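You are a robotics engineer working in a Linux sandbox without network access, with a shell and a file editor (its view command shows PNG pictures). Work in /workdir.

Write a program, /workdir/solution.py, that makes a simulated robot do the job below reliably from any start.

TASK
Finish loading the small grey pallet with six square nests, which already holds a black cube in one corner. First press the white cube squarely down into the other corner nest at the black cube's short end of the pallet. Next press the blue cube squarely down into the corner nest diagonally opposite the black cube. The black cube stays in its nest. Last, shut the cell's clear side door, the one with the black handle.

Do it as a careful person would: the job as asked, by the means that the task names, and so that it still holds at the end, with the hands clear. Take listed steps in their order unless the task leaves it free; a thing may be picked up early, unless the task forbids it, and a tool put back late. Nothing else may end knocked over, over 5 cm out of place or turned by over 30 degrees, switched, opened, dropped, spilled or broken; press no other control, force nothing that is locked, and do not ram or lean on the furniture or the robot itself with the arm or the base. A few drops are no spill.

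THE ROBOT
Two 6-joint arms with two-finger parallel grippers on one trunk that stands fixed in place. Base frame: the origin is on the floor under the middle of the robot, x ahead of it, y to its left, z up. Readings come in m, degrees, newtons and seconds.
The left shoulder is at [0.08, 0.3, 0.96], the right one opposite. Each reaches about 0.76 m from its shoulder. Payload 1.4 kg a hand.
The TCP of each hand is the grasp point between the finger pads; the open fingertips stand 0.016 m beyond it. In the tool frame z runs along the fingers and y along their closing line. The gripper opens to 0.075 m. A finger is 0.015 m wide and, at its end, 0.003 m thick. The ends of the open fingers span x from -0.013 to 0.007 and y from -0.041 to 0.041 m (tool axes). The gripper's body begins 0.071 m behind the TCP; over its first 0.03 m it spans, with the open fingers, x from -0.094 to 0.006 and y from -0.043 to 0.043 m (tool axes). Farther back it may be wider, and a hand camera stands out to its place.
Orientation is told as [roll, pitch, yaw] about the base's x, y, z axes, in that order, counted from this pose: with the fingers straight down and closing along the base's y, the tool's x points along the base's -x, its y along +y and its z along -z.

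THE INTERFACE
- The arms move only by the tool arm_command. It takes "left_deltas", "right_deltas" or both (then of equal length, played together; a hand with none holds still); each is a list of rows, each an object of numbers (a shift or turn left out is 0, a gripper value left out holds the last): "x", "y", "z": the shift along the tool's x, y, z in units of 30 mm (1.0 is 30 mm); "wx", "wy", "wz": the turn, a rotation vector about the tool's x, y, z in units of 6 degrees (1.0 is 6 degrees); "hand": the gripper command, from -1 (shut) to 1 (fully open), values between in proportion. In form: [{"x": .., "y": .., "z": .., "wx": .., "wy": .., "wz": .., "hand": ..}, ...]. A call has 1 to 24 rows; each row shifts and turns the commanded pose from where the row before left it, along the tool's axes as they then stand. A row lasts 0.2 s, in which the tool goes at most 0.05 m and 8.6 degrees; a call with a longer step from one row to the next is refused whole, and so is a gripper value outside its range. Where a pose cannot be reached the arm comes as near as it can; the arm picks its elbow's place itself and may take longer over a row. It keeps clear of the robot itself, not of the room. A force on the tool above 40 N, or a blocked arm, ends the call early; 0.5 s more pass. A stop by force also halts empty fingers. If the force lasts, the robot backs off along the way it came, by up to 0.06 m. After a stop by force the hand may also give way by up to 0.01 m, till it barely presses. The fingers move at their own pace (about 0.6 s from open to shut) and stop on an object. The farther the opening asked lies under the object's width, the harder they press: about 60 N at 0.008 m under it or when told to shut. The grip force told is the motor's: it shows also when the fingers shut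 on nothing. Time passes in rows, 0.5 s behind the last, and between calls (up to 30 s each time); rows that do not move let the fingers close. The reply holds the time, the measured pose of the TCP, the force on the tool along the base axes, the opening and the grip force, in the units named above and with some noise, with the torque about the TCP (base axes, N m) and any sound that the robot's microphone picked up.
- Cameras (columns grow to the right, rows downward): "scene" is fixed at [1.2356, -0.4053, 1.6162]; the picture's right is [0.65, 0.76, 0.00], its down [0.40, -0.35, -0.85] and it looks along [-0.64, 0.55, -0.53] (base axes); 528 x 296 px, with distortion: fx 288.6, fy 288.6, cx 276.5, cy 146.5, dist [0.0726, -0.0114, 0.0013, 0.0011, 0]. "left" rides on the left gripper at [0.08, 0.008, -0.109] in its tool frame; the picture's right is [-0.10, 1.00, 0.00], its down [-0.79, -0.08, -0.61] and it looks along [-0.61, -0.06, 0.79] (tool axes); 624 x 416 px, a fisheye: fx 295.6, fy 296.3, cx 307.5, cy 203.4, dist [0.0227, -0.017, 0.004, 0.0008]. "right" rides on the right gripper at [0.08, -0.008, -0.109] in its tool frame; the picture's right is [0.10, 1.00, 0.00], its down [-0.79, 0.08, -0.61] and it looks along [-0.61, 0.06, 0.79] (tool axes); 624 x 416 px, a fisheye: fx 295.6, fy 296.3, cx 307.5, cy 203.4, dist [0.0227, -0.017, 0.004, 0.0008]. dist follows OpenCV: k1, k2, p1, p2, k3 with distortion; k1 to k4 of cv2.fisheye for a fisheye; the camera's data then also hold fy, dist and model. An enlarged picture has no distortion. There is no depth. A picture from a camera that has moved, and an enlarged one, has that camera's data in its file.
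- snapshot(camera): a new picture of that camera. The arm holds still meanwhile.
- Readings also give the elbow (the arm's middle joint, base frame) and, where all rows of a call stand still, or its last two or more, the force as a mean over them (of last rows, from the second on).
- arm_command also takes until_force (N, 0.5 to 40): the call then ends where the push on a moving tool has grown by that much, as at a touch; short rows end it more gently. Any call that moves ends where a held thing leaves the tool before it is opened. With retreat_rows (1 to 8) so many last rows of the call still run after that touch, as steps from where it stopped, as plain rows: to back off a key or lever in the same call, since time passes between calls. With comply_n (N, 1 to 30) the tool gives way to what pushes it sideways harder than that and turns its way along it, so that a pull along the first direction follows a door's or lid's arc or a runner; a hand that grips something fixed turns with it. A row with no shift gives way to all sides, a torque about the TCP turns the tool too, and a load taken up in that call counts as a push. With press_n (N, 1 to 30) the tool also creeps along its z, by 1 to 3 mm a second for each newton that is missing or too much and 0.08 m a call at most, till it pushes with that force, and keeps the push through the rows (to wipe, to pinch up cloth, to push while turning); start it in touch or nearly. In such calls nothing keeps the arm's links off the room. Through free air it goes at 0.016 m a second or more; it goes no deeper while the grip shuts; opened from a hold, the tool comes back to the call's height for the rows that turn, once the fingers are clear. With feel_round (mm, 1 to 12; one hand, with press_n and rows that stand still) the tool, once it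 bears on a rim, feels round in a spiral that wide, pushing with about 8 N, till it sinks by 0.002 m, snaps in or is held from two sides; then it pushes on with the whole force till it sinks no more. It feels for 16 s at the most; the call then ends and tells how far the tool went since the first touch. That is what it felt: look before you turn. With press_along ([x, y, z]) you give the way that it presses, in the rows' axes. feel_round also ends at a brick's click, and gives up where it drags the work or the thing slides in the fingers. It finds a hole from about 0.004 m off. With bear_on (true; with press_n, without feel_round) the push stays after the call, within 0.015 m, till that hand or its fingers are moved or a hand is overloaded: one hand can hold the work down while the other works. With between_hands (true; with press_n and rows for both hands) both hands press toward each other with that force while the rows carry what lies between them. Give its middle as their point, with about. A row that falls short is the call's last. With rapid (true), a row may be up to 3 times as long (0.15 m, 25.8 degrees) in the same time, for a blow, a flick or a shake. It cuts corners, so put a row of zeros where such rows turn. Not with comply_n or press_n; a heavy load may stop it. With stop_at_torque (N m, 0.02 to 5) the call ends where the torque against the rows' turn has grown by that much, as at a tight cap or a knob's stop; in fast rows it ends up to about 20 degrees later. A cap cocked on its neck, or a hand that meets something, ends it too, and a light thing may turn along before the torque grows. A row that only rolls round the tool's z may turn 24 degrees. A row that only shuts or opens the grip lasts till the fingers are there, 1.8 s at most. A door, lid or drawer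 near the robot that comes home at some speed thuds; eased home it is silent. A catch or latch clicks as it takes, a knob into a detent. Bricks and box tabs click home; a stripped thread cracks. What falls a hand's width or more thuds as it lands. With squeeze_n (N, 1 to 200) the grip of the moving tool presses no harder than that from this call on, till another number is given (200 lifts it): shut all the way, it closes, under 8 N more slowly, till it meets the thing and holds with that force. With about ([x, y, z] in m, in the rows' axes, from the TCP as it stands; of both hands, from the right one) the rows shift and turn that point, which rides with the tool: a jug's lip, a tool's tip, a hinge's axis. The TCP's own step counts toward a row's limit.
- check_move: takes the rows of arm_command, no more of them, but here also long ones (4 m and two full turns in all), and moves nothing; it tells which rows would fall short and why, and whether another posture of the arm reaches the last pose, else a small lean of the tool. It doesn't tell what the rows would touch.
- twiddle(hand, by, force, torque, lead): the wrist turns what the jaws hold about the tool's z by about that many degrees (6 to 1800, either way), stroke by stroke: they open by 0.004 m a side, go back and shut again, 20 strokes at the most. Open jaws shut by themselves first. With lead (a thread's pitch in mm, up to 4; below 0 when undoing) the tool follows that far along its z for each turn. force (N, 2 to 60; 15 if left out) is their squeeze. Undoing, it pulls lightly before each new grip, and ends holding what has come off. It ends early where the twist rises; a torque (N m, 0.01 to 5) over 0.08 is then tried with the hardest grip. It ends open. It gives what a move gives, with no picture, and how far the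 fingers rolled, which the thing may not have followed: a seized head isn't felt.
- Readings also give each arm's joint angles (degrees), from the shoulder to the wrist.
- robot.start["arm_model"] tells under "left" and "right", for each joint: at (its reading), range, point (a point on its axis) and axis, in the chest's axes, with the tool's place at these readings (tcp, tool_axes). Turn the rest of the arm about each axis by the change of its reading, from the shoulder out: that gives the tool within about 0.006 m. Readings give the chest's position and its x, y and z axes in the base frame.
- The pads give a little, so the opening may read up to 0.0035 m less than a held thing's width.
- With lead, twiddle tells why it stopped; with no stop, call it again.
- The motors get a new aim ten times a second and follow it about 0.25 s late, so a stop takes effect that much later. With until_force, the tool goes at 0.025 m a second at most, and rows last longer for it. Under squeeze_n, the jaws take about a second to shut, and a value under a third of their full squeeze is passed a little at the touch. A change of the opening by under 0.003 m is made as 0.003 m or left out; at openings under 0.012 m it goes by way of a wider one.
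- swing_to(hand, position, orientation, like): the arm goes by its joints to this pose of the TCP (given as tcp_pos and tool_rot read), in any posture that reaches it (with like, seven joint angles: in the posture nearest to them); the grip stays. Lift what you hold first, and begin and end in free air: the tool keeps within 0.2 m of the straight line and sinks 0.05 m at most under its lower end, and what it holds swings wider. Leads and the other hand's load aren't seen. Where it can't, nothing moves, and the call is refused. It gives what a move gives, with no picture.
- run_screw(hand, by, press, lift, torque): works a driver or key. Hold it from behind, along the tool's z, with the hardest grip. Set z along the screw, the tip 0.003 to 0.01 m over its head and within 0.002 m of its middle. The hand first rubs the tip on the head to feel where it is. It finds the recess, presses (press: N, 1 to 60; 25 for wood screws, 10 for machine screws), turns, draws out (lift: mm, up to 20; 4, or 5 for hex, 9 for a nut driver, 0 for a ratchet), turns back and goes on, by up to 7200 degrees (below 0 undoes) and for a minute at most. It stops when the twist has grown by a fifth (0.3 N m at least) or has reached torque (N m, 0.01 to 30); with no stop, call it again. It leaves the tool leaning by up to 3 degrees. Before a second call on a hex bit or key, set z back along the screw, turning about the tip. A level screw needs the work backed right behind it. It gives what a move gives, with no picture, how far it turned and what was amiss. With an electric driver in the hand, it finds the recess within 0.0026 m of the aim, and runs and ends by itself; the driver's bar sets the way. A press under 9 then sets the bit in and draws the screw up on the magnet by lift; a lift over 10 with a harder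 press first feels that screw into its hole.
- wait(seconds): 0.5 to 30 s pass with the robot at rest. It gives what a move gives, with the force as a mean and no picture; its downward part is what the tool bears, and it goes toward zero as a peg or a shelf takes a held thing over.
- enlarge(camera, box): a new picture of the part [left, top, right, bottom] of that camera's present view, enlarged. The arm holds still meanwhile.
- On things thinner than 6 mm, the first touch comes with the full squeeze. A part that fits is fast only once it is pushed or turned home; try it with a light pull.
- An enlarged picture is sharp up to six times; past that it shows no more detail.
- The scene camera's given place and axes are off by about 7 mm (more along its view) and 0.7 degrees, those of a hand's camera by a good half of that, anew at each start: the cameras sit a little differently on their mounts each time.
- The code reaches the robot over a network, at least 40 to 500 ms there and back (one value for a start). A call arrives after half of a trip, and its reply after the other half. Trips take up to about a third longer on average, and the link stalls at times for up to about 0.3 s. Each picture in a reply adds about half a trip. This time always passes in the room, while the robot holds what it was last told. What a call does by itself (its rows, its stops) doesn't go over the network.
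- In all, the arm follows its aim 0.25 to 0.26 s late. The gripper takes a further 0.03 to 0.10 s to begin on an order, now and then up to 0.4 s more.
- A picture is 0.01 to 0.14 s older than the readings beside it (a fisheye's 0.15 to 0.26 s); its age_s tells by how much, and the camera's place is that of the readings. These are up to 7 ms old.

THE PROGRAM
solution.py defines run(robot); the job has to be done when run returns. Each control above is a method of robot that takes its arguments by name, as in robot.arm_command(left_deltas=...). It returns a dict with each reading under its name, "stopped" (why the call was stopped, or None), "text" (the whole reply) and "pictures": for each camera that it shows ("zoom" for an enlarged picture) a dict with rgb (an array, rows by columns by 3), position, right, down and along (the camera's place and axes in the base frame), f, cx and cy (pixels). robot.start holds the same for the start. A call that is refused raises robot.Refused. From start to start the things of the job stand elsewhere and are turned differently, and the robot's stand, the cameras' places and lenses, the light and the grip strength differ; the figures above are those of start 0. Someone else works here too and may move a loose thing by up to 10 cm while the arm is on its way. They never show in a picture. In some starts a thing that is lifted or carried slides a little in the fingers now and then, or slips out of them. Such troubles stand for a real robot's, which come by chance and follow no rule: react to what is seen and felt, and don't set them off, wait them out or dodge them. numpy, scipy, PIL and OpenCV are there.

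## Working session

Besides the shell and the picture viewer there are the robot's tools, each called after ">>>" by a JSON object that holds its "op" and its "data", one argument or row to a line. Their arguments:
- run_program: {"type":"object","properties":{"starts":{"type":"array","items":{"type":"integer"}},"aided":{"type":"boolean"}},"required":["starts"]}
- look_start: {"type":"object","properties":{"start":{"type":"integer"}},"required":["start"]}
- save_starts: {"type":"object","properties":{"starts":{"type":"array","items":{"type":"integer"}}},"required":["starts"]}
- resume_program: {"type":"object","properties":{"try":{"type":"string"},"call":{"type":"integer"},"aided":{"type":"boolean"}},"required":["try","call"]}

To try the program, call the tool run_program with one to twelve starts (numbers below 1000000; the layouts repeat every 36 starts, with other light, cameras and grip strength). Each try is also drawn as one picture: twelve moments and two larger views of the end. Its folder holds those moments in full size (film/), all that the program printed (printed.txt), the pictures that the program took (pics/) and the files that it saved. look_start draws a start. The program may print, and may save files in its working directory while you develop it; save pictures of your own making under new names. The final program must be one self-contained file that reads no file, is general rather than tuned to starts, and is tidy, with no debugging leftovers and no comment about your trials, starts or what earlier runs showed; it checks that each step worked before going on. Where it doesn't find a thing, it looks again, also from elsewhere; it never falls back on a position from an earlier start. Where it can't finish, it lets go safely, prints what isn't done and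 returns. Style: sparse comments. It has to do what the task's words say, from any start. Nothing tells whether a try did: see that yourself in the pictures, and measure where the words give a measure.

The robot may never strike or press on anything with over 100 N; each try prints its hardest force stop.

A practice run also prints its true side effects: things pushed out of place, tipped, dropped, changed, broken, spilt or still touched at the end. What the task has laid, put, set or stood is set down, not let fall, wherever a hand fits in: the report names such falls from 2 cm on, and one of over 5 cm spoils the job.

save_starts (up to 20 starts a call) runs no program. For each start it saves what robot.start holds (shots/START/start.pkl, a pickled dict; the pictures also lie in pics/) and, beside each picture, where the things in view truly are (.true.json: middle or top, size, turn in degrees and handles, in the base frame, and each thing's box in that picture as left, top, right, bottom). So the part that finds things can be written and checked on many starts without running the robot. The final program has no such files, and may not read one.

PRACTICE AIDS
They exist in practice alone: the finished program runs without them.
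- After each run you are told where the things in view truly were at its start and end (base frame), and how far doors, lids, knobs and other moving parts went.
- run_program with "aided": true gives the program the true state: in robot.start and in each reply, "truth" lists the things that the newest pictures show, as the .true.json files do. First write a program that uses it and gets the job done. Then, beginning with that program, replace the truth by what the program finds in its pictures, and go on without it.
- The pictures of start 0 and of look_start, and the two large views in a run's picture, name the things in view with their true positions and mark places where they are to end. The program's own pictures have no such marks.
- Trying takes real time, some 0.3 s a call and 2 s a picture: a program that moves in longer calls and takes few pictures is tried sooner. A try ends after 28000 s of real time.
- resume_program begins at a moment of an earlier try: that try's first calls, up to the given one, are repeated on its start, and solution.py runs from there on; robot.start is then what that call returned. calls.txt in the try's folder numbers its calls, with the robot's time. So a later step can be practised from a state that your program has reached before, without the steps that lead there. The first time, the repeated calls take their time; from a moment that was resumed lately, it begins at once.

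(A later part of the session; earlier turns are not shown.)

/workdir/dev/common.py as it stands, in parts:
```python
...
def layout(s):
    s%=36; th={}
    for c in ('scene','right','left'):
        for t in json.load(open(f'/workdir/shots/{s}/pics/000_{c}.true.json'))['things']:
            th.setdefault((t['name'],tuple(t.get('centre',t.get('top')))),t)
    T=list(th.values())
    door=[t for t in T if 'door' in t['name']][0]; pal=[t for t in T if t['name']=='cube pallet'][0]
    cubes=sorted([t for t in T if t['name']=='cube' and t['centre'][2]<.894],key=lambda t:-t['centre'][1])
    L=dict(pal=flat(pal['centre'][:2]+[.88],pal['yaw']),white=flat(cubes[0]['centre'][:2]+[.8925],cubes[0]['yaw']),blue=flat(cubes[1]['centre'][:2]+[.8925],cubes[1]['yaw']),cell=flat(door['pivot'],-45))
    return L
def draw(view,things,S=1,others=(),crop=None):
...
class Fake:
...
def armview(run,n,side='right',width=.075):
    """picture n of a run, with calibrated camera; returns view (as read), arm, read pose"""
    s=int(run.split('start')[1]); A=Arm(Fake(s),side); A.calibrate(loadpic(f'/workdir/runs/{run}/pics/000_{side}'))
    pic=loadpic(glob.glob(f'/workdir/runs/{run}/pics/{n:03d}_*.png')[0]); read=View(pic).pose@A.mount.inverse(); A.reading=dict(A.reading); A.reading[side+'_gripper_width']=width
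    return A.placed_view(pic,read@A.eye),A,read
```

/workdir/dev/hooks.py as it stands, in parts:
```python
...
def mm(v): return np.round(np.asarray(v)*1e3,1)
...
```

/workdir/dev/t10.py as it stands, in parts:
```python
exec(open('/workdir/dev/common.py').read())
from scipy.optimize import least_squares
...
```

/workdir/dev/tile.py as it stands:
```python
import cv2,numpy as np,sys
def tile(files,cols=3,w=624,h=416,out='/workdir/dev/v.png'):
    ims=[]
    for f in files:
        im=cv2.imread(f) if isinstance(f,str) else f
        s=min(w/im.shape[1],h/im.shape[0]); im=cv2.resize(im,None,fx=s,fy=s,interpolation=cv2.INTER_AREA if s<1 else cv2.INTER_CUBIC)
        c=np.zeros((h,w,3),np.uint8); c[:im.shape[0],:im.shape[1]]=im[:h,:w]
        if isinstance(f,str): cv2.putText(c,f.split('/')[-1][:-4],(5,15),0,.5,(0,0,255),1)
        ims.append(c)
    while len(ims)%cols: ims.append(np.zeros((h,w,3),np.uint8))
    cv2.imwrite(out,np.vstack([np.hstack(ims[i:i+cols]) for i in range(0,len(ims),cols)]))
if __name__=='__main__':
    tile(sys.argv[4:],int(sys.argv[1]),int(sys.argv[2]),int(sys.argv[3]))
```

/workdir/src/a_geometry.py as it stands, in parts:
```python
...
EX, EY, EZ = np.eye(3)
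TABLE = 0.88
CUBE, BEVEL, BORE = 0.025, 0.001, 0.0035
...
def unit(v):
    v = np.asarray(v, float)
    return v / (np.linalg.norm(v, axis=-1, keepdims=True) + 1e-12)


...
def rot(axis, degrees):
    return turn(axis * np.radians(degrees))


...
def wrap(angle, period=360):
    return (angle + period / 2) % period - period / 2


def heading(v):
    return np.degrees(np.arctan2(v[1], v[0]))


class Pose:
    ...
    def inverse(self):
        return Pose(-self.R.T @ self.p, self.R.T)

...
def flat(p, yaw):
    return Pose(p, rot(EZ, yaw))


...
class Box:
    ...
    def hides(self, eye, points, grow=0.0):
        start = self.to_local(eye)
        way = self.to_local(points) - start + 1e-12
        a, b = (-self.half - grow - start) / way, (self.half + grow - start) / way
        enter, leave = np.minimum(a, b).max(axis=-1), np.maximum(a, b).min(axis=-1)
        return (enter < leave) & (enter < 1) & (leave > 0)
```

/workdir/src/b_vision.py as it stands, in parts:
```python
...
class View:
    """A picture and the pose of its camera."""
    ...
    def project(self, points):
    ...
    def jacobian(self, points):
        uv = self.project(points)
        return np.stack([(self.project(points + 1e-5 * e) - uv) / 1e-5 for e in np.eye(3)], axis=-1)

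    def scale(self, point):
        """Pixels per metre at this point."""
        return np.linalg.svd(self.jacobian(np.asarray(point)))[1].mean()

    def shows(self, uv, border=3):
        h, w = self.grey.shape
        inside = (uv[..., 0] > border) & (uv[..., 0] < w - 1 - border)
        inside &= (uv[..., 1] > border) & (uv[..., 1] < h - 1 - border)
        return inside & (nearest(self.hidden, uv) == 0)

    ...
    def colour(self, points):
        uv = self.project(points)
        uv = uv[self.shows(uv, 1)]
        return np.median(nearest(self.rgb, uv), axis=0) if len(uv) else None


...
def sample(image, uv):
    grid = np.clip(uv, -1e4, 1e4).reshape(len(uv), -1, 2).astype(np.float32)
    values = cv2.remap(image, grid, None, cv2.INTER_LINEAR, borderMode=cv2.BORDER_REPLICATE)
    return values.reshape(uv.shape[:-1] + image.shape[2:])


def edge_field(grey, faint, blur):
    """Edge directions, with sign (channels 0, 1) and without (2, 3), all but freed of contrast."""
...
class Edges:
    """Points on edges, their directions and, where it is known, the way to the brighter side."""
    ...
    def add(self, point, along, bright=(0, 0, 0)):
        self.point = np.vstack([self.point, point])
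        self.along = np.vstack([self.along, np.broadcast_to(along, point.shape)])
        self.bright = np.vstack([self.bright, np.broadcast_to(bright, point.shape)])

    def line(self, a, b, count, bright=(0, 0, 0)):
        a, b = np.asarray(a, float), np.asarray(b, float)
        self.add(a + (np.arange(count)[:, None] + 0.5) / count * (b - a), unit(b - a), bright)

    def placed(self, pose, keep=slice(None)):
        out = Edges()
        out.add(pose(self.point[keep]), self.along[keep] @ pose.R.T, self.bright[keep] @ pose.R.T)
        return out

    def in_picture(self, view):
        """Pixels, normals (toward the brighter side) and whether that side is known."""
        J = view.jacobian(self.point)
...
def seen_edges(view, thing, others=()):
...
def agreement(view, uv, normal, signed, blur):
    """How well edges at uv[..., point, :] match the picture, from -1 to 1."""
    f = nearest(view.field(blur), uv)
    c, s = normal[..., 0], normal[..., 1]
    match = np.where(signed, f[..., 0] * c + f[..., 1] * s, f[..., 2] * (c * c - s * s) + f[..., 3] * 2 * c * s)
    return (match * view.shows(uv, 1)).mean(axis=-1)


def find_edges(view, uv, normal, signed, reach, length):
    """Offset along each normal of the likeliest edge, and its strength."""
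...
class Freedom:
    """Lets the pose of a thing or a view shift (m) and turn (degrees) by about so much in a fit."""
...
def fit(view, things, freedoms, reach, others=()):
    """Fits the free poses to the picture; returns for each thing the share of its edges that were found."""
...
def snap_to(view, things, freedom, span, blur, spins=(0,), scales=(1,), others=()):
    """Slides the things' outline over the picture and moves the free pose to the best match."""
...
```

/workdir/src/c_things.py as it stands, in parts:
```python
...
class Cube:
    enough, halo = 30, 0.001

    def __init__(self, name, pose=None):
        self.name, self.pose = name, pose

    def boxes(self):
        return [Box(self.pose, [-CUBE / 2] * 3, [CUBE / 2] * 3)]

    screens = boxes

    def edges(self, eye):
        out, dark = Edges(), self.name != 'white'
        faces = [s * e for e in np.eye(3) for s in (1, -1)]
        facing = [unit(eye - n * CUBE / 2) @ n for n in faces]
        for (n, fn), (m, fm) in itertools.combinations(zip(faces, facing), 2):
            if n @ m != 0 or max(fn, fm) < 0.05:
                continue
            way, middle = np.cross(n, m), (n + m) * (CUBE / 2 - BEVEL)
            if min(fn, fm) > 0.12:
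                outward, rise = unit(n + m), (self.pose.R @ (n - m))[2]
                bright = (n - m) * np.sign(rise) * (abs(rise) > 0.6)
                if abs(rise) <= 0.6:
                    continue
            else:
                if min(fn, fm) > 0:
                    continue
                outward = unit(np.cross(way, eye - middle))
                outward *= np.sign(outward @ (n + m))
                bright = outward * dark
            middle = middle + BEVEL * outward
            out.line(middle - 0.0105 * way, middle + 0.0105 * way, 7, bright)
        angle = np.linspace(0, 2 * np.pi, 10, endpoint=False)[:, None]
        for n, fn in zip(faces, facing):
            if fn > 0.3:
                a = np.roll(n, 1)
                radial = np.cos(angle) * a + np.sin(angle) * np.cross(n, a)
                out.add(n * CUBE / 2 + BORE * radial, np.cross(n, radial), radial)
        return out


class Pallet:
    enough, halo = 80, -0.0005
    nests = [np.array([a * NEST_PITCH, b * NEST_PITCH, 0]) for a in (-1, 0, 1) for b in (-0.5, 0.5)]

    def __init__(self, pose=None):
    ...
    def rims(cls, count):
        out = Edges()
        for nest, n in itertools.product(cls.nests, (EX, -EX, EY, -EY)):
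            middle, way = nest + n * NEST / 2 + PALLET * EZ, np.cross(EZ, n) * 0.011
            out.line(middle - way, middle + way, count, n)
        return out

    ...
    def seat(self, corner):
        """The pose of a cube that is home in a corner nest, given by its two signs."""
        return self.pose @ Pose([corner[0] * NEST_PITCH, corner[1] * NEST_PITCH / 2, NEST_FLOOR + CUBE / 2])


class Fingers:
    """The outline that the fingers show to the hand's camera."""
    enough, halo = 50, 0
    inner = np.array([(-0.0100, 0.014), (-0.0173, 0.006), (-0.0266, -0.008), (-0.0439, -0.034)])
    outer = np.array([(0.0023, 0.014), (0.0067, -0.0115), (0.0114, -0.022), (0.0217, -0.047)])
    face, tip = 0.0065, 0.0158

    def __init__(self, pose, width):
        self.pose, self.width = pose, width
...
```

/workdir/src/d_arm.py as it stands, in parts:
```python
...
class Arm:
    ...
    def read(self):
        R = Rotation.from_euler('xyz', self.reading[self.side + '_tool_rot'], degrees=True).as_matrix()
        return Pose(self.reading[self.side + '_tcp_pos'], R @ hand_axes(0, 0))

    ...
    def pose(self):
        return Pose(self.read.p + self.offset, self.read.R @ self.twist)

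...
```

View /workdir/dev/v.png

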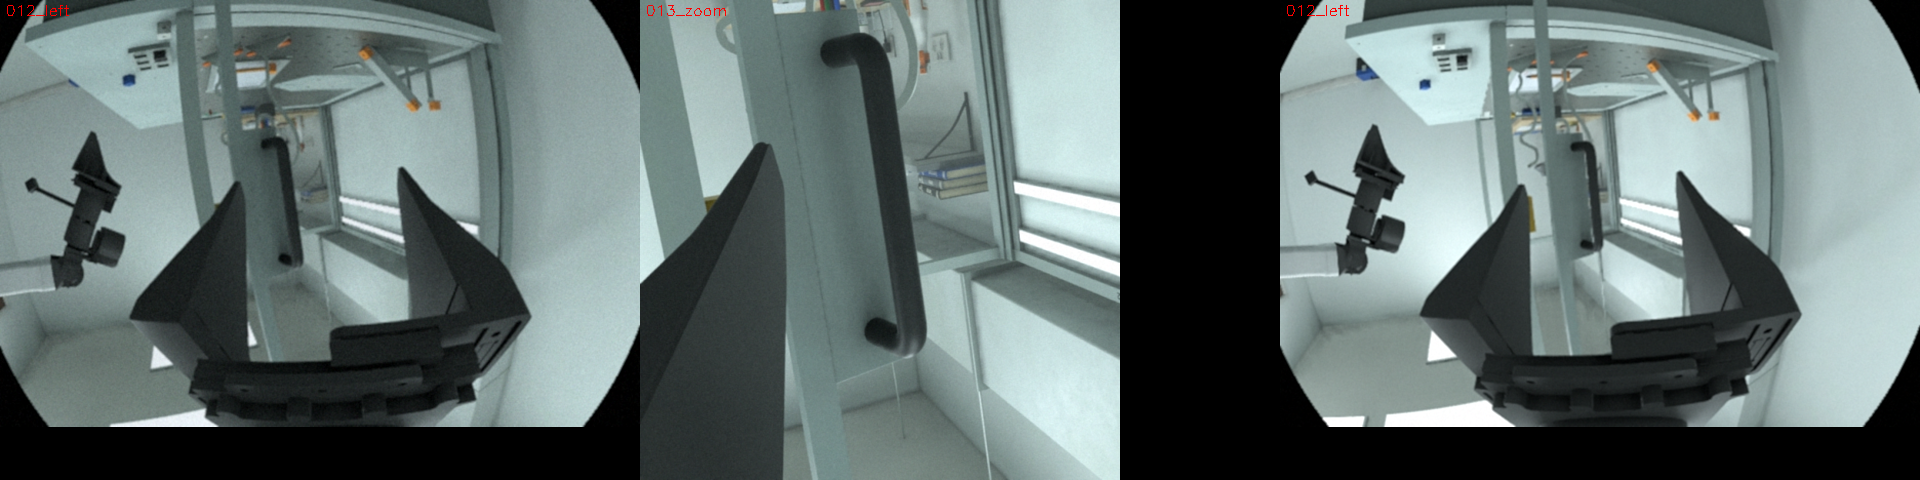

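```bash
cd /workdir; cat >> src/b_vision.py <<'E'


def search_plane(view, outline, middle, radius, yaws, grain, count):
    """The best poses for a level outline within the radius round a point; the outline has its own height."""
    steps = np.arange(-radius, radius + grain / 2, grain)
    x, y = np.meshgrid(middle[0] + steps, middle[1] + steps)
    level = np.dstack([x, y, np.full(x.shape, middle[2] + outline.point[0, 2])])
    uv, pixels = view.project(level), grain * view.scale(middle)
    smooth = cv2.GaussianBlur(view.grey, (0, 0), np.clip(0.4 * pixels, 0.3, 3))
    field = edge_field(sample(smooth, uv), view.faint * min(1.0, pixels), 1.3) * view.shows(uv)[..., None]
    half = int(np.linalg.norm(outline.point[:, :2], axis=1).max() / grain) + 1
    signed, scores = np.any(outline.bright != 0, axis=1), []
    for yaw in yaws:
        edges = outline.placed(flat((0, 0, 0), yaw))
        c, s = np.where(signed[:, None], edges.bright, np.cross(EZ, edges.along)).T[:2]
        column, row = np.round(edges.point[:, :2] / grain).astype(int).T + half
        score = np.zeros(x.shape, np.float32)
        for k, weight in enumerate([c * signed, s * signed, (c * c - s * s) * ~signed, 2 * c * s * ~signed]):
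            if weight.any():
                kernel = np.zeros((2 * half + 1,) * 2, np.float32)
                np.add.at(kernel, (row, column), weight / len(weight))
                score += cv2.filter2D(field[..., k].astype(np.float32), -1, kernel, borderType=cv2.BORDER_CONSTANT)
        scores.append(score)
    best, which, poses = np.max(scores, axis=0), np.argmax(scores, axis=0), []
    for _ in range(count):
        at = np.unravel_index(best.argmax(), best.shape)
        poses.append(flat((x[at], y[at], middle[2]), yaws[which[at]]))
        best[np.hypot(x - x[at], y - y[at]) < 0.012] = -1
    return poses
E
python3 - <<'E'
p='/workdir/src/c_things.py'; s=open(p).read()
s=s.replace('''    screens = boxes

    def edges(self, eye):
        out, dark = Edges(), self.name != 'white'
''','''    screens = boxes

    def top(self):
        out = Edges()
        for n in (EX, -EX, EY, -EY):
            middle, way = (n + EZ) * CUBE / 2, np.cross(EZ, n) * 0.011
            out.line(middle - way, middle + way, 7, -n * (self.name == 'white'))
        self.add_bore(out, EZ)
        return out

    @staticmethod
    def add_bore(edges, n):
        angle, a = np.linspace(0, 2 * np.pi, 10, endpoint=False)[:, None], np.roll(n, 1)
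        radial = np.cos(angle) * a + np.sin(angle) * np.cross(n, a)
        edges.add(n * CUBE / 2 + BORE * radial, np.cross(n, radial), radial)

    def has_colour(self, view):
        """Whether the faces turned to the camera look like this cube's."""
        eye = self.pose.inverse()(view.pose.p)
        colours = []
        for n in (s * e for e in np.eye(3) for s in (1, -1) if unit(eye - s * e * CUBE / 2) @ e * s > 0.2):
            a = np.roll(n, 1)
            spots = [n * CUBE / 2 + i * a + j * np.cross(n, a) for i in (-0.007, 0.007) for j in (-0.007, 0.007)]
            colours.append(view.colour(self.pose(np.array(spots))))
        ring = [self.pose.p * [1, 1, 0] + TABLE * EZ + 0.035 * rot(EZ, a)[0] for a in range(0, 360, 20)]
        colours, table = [c for c in colours if c is not None], view.colour(np.array(ring))
        if not colours or table is None:
            return False
        red, green, blue = max(colours, key=np.sum) / (table + 1)
        return {'blue': blue > 1.5 * red and blue > 1.15 * green,
                'white': min(red, green, blue) > 0.6 and max(red, green, blue) < 1.35 * min(red, green, blue),
                'black': max(red, green, blue) < 0.6 and blue < 1.5 * red}[self.name]

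    def edges(self, eye):
        out, dark = Edges(), self.name != 'white'
''')
a=s.index("        angle = np.linspace(0, 2 * np.pi, 10, endpoint=False)[:, None]\n        for n, fn"); b=s.index("        return out\n\n\nclass Pallet")
s=s[:a]+'''        for n, fn in zip(faces, facing):
            if fn > 0.3:
                self.add_bore(out, n)
'''+s[b:]
s=s.replace('''class Fingers:''','''class Cell:
    """The bench and its guard, from the foot of the door post: x along the front, y into the cell."""
    enough, halo = 50, 0.002
    LEFT, FRONT, SEAM, POST = -0.0225, -0.270, 0.029, (-0.0125, 0.0175, 0.030)

    def __init__(self, pose=None):
        self.pose = pose

    def screens(self):
        return [Box(self.pose, (self.POST[0], 0, 0), (*self.POST[1:], 0.9))]

    def boxes(self):
        return self.screens() + [Box(self.pose, (self.LEFT, self.FRONT, -0.8), (1, 0.8, 0)),
                                 Box(self.pose, (0.07, 0.055, 0), (1, 0.8, 0.35)),
                                 Box(self.pose, (-0.02, -0.04, 0.26), (0.05, 0.03, 0.38))]

    @classmethod
    def outline(cls):
        out = Edges()
        out.line((cls.LEFT, -0.24, 0), (cls.LEFT, -0.02, 0), 40)
        out.line((0.03, cls.SEAM, 0), (0.30, cls.SEAM, 0), 40)
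        out.line((0.0, cls.FRONT, 0), (0.25, cls.FRONT, 0), 16)
        return out

    def edges(self, eye):
        out = self.outline()
        corners = np.array([(x, y, 0) for x in self.POST[:2] for y in (0, self.POST[2])])
        bearing = wrap(np.array([heading(c - eye) for c in corners]) - heading(-eye))
        for corner in corners[[bearing.argmin(), bearing.argmax()]]:
            out.line(corner + 0.01 * EZ, corner + 0.22 * EZ, 25)
        return out


class Door:
    """The side door, from its hinge: it lies along -y and shuts toward +x."""
    enough, halo = 25, 0.002
    HINGE, WIDTH, BAR, BAR_RADIUS = (0, 0.770, 0), 0.735, np.array([-0.043, -0.692, 0.32]), 0.0065

    def __init__(self, cell, angle):
        self.cell, self.pose = cell, cell.pose @ flat(self.HINGE, -angle)

    @property
    def angle(self):
        return wrap(self.cell.pose.yaw - self.pose.yaw)

    def screens(self):
        return [Box(self.pose, (-0.007, -self.WIDTH, -0.03), (0.007, 0.02 - self.WIDTH, 0.8))]

    def boxes(self):
        return [Box(self.pose, (-0.007, -self.WIDTH, -0.03), (0.007, 0, 0.8)),
                Box(self.pose, self.BAR - [0.008, 0.008, 0.075], self.BAR + [0.04, 0.008, 0.075])]

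    def edges(self, eye):
        out = Edges()
        bars = [(self.BAR - 0.052 * EZ, self.BAR + 0.052 * EZ, 18)]
        bars += [(self.BAR + [0.014, 0, z], self.BAR + [0.032, 0, z], 4) for z in (-0.065, 0.065)]
        for (a, b, count), side in itertools.product(bars, (1, -1)):
            outward = side * unit(np.cross(b - a, eye - a))
            out.line(a + self.BAR_RADIUS * outward, b + self.BAR_RADIUS * outward, count, outward)
        return out


class Fingers:''')
open(p,'w').write(s)
p='/workdir/dev/common.py'; s=open(p).read()
s=s.replace("cell=flat(door['pivot'],-45))","cell=flat(door['pivot'],-45)@Pose([0,-.77,0]))")
open(p,'w').write(s)
E
cat > dev/t11.py <<'E'
exec(open('/workdir/dev/common.py').read())
# scene search on all starts
bad=[];t=time.time();E=[]
for s in range(36):
    L=layout(s); v=View(Fake(s).start['pictures']['scene'])
    c=search_plane(v,Pallet.rims(6),np.array([.62,-.05,TABLE]),.42,np.arange(0,180,4.),.0025,4)
    e=[np.linalg.norm(p.p-L['pal'].p) for p in c]; k=int(np.argmin(e)); E.append((s,k,round(e[k]*1e3),round(wrap(c[k].yaw+45,180)),round(v.scale(L['pal'].p))))
print(E,(time.time()-t)/36)
E
python3 dev/t11.py
cat > dev/t12.py <<'E'
exec(open('/workdir/dev/common.py').read())
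ims=[]
for s in (0,18,2,16,25,28):
    run=f'008_start{s}'; L=layout(s); P=Pallet(L['pal']); K=Cube('black',P.seat((-1,1))); out=[s]
    for side in ('right','left'):
        n=int(sorted(glob.glob(f'runs/{run}/pics/*{side}.png'))[1].split('/')[-1][:3]); v,A,read=armview(run,n,side); F=Freedom(v,.01,4,read.p); sc=v.scale(P.pose.p)
        snap_to(v,[P,K],F,55,max(1,round(.0012*sc)),(-6,-3,0,3,6),(.92,1,1.08)); sh=fit(v,[P,K],[F],.003*sc); out+=['|',side,np.round(sh,2)]
        if side=='right':
            t=time.time(); C=Cell(); res=[]
            for p in search_plane(v,Cell.outline(),P.pose.p,.40,P.pose.yaw+np.arange(-30,31,2.),.003,3):
                C.pose=p; res.append((fit(v,[C],[Freedom(C,[.004,.004,0],[0,0,1.5])],5,[P,K])[0],C.pose))
            C.pose=max(res,key=lambda r:r[0])[1]; d=L['cell'].inverse()@C.pose; out+=['cell',np.round([r[0] for r in res],2),mm(d.p)[:2],round(d.yaw,1),round(time.time()-t,1)]; th=[P,C]
            for name in ('white','blue'):
                Q=Cube(name); res=[]
                for p in search_plane(v,Q.top(),P.pose.p+CUBE/2*EZ,.33,np.arange(0,90,10.),.0012,5):
                    Q.pose=p; res.append((fit(v,[Q],[Freedom(Q,[.003,.003,0],[0,0,6])],3,[P,K])[0]*(1 if Q.has_colour(v) else -1),Q.pose))
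                Q.pose=max(res,key=lambda r:r[0])[1]; out+=[name,np.round([r[0] for r in res],2),mm(Q.pose.p-L[name].p)[:2]]; th.append(Q)
            out+=[K.has_colour(v)]
        else:
            C=Cell(L['cell']); D=Door(C,12); sh=fit(v,[P,K,C],[F],3,[D]); out+=[np.round(sh,2)]
            sc=[(agreement(v,*seen_edges(v,Door(C,a)).in_picture(v),2),a) for a in np.arange(0,25,.25) if len(seen_edges(v,Door(C,a)).point)>20]; D=Door(C,max(sc)[1]); p0=D.pose
            out+=['door',np.round(max(sc),2),np.round(fit(v,[D],[Freedom(D,.003,[0,0,2])],4),2),round(D.angle,2),mm(D.pose.p-p0.p)]; th=[P,C,D]
        if s in(0,18): ims.append(draw(v,th,1.5))
    print(*out)
tile(ims,2,936,624)
E
python3 dev/t12.py | sed -E 's/ +/ /g; s/\[ /[/g'
```

```text
[(0, 0, 18, 1, 323), (1, 0, 11, 1, 338), (2, 0, 8, -3, 281), (3, 1, 13, -87, 235), (4, 0, 18, 1, 245), (5, 0, 1, -3, 238), (6, 3, 11, 89, 255), (7, 0, 11, 1, 252), (8, 0, 5, 1, 238), (9, 3, 15, 1, 279), (10, 0, 4, -3, 336), (11, 0, 15, 1, 293), (12, 0, 4, 1, 238), (13, 0, 18, 1, 360), (14, 0, 12, 1, 289), (15, 0, 13, 1, 316), (16, 0, 7, 1, 312), (17, 0, 1, 1, 275), (18, 0, 12, 1, 286), (19, 0, 9, -3, 329), (20, 1, 17, -87, 250), (21, 0, 4, 1, 326), (22, 0, 11, 1, 270), (23, 0, 12, 1, 300), (24, 0, 14, -3, 239), (25, 1, 14, 89, 327), (26, 3, 8, 1, 284), (27, 0, 31, 1, 249), (28, 0, 18, 1, 299), (29, 0, 12, 1, 283), (30, 0, 21, -3, 268), (31, 2, 2, 89, 290), (32, 0, 15, 1, 330), (33, 0, 12, 1, 248), (34, 0, 8, 1, 260), (35, 2, 15, 89, 278)] 0.5408274398909675
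0 | right [0.96 0.87] cell [0.95 0.51 0.47] [-1.9 -1.7] 0.0 0.4 white [0.89 0.29 0.24 0.31 0.33] [0.1 0.3] blue [-0.67 0.88 -0.26 -0. -0.45] [0.4 -0.5] True | left [0.65 0.45] [0.65 0.68 0.73] door [0.66 11.75] [0.71] 11.76 [0.3 0.1 0.2]
18 | right [0.92 0.79] cell [0.58 0.9 0.52] [-2. -0.4] 0.0 0.4 white [0.63 0.36 0.19 0.24 0.23] [-0. 0.6] blue [-0.43 0.94 -0. -0.29 -0.33] [0.1 0.3] True | left [0.76 0.74] [0.76 0.72 0.73] door [0.75 11.75] [0.73] 11.94 [-0.9 -0.5 1.7]
2 | right [0.98 0.8 ] cell [0.77 0.53 0.79] [-3.6 -2.9] 0.4 0.4 white [0.89 0.33 0.24 0.19 0.21] [-0.3 0.6] blue [-0.64 0.82 -0. -0.28 -0.3 ] [-0. 0.8] True | left [0.69 0.6 ] [0.65 0.58 0.73] door [0.78 11.75] [0.79] 11.94 [-0.8 -0.5 2. ]
16 | right [0.93 0.87] cell [0.86 0.5 0.54] [-1.8 -1.9] 0.2 0.4 white [0.95 0.45 0.27 0.26 0.33] [0.5 0.3] blue [0.96 -0.72 -0. -0.59 -0.24] [0.1 0.4] True | left [0.76 0.66] [0.76 0.64 0.7 ] door [0.72 11.75] [0.73] 11.81 [-0.6 -0.3 1. ]
25 | right [0.94 0.72] cell [0.93 0.4 0.73] [-2.3 -2.3] 0.1 0.4 white [0.83 0.45 0.25 0.19 0.29] [-0.1 -0.2] blue [-0.61 0.87 -0. -0.23 -0.35] [0.7 -0.6] True | left [0.77 0.6 ] [0.72 0.63 0.55] door [0.7 11.75] [0.75] 11.75 [0.4 0.2 0.3]
28 | right [0.96 0.77] cell [0.91 0.53 0.54] [-1.9 -1.5] 0.1 0.4 white [0.36 0.85 0.31 0.24 0.28] [0.8 -0. ] blue [-0. 0.92 -0.55 -0.69 -0.25] [-0. 0.1] True | left [0.75 0.7 ] [0.72 0.68 0.71] door [0.73 11.75] [0.87] 11.82 [-0. 0. 0.3]
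```

```bash
cd /workdir; cat > dev/t13.py <<'E'
exec(open('/workdir/dev/common.py').read())
rows={}
def meas(name,v,C,a,b,n,dirs,oth):
    e=Edges(); e.line(a,b,n); e=e.placed(C.pose); k=v.shows(v.project(e.point))
    for o in oth:
        for bx in o.screens(): k&=~bx.hides(v.pose.p,e.point,.002)
    e=e.placed(Pose(),k)
    if len(e.point)<8: return
    uv,nn,sg=e.in_picture(v); sc=v.scale(e.point.mean(0)); off,st=find_edges(v,uv,nn,sg,max(2.5,.004*sc),3); pull=np.einsum('ni,nij->nj',nn,v.jacobian(e.point))@C.pose.R
    k=st>0
    if k.sum()>6:
        g=pull[k][:,:2]; s=np.linalg.norm(g,axis=1); g=g/s[:,None]; sgn=np.sign(g@np.array(dirs)); rows.setdefault(name,[]).append((np.median(g*sgn[:,None],0).round(2),round(np.median(off[k]/s*sgn)*1e3,1)))
for run,ns in [(f'008_start{s}',None) for s in (0,18,2,16,25,28)]+[('013_start20',(3,6,9,11))]:
    s=int(run.split('start')[1]); L=layout(s); P=Pallet(L['pal']); K=Cube('black',P.seat((-1,1))); C=Cell(L['cell']); W=Cube('white',L['white'])
    fs=[f for f in sorted(glob.glob(f'runs/{run}/pics/*right.png'))[1:]][:1 if ns is None else 3]
    for f in fs:
        v,A,read=armview(run,int(f.split('/')[-1][:3]),'right',.075 if f==fs[0] else .05); F=Freedom(v,.01,4,read.p); sc=v.scale(P.pose.p)
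        snap_to(v,[P,K],F,.07*sc,max(1,round(.0012*sc)),(-6,-3,0,3,6),(.88,.94,1,1.06,1.12)); sh=fit(v,[P,K],[F],.003*sc)
        if sh[0]<.7: continue
        meas('left',v,C,(C.LEFT,-.12,0),(C.LEFT,-.02,0),30,(1,0),[W]); meas('seam',v,C,(.03,C.SEAM,0),(.2,C.SEAM,0),30,(0,1),[W,K]); meas('front',v,C,(0,C.FRONT,0),(.2,C.FRONT,0),30,(0,1),[])
        for nm,c in (('p00',(C.POST[0],0)),('p10',(C.POST[1],0)),('p11',C.POST[1:])): meas(nm,v,C,(*c,.002),(*c,.06),20,(1,0),[W])
        meas('foot',v,C,(-.01,0,0),(.015,0,0),12,(0,1),[W])
for k,r in rows.items(): print(k,np.mean([a for a,b in r],0).round(2),[float(b) for a,b in r])
E
python3 dev/t13.py
```

```text
left [1. 0.] [-2.0, -2.0, -3.0, -1.4, -2.1, -1.8, -2.1, -2.3, -2.3]
seam [0. 1.] [-1.4, -0.3, -1.6, -0.7, -1.4, -1.0, -1.4, -1.4]
p00 [0.98 0.19] [-2.3, -2.0, -3.3, -1.8, -2.4, -2.1, -2.5, -2.7, -2.8]
p10 [0.99 0.09] [-2.4, -1.7, -3.6, -2.5, -2.8, -1.2, -2.8]
p11 [0.99 0.08] [-0.6, -2.1, 0.3, -2.1, -2.9, -3.7]
foot [0. 1.] [2.1, 1.2, 1.3, 1.4, 1.2, 1.5, 1.8]
front [0. 1.] [-0.8, -1.9]
```

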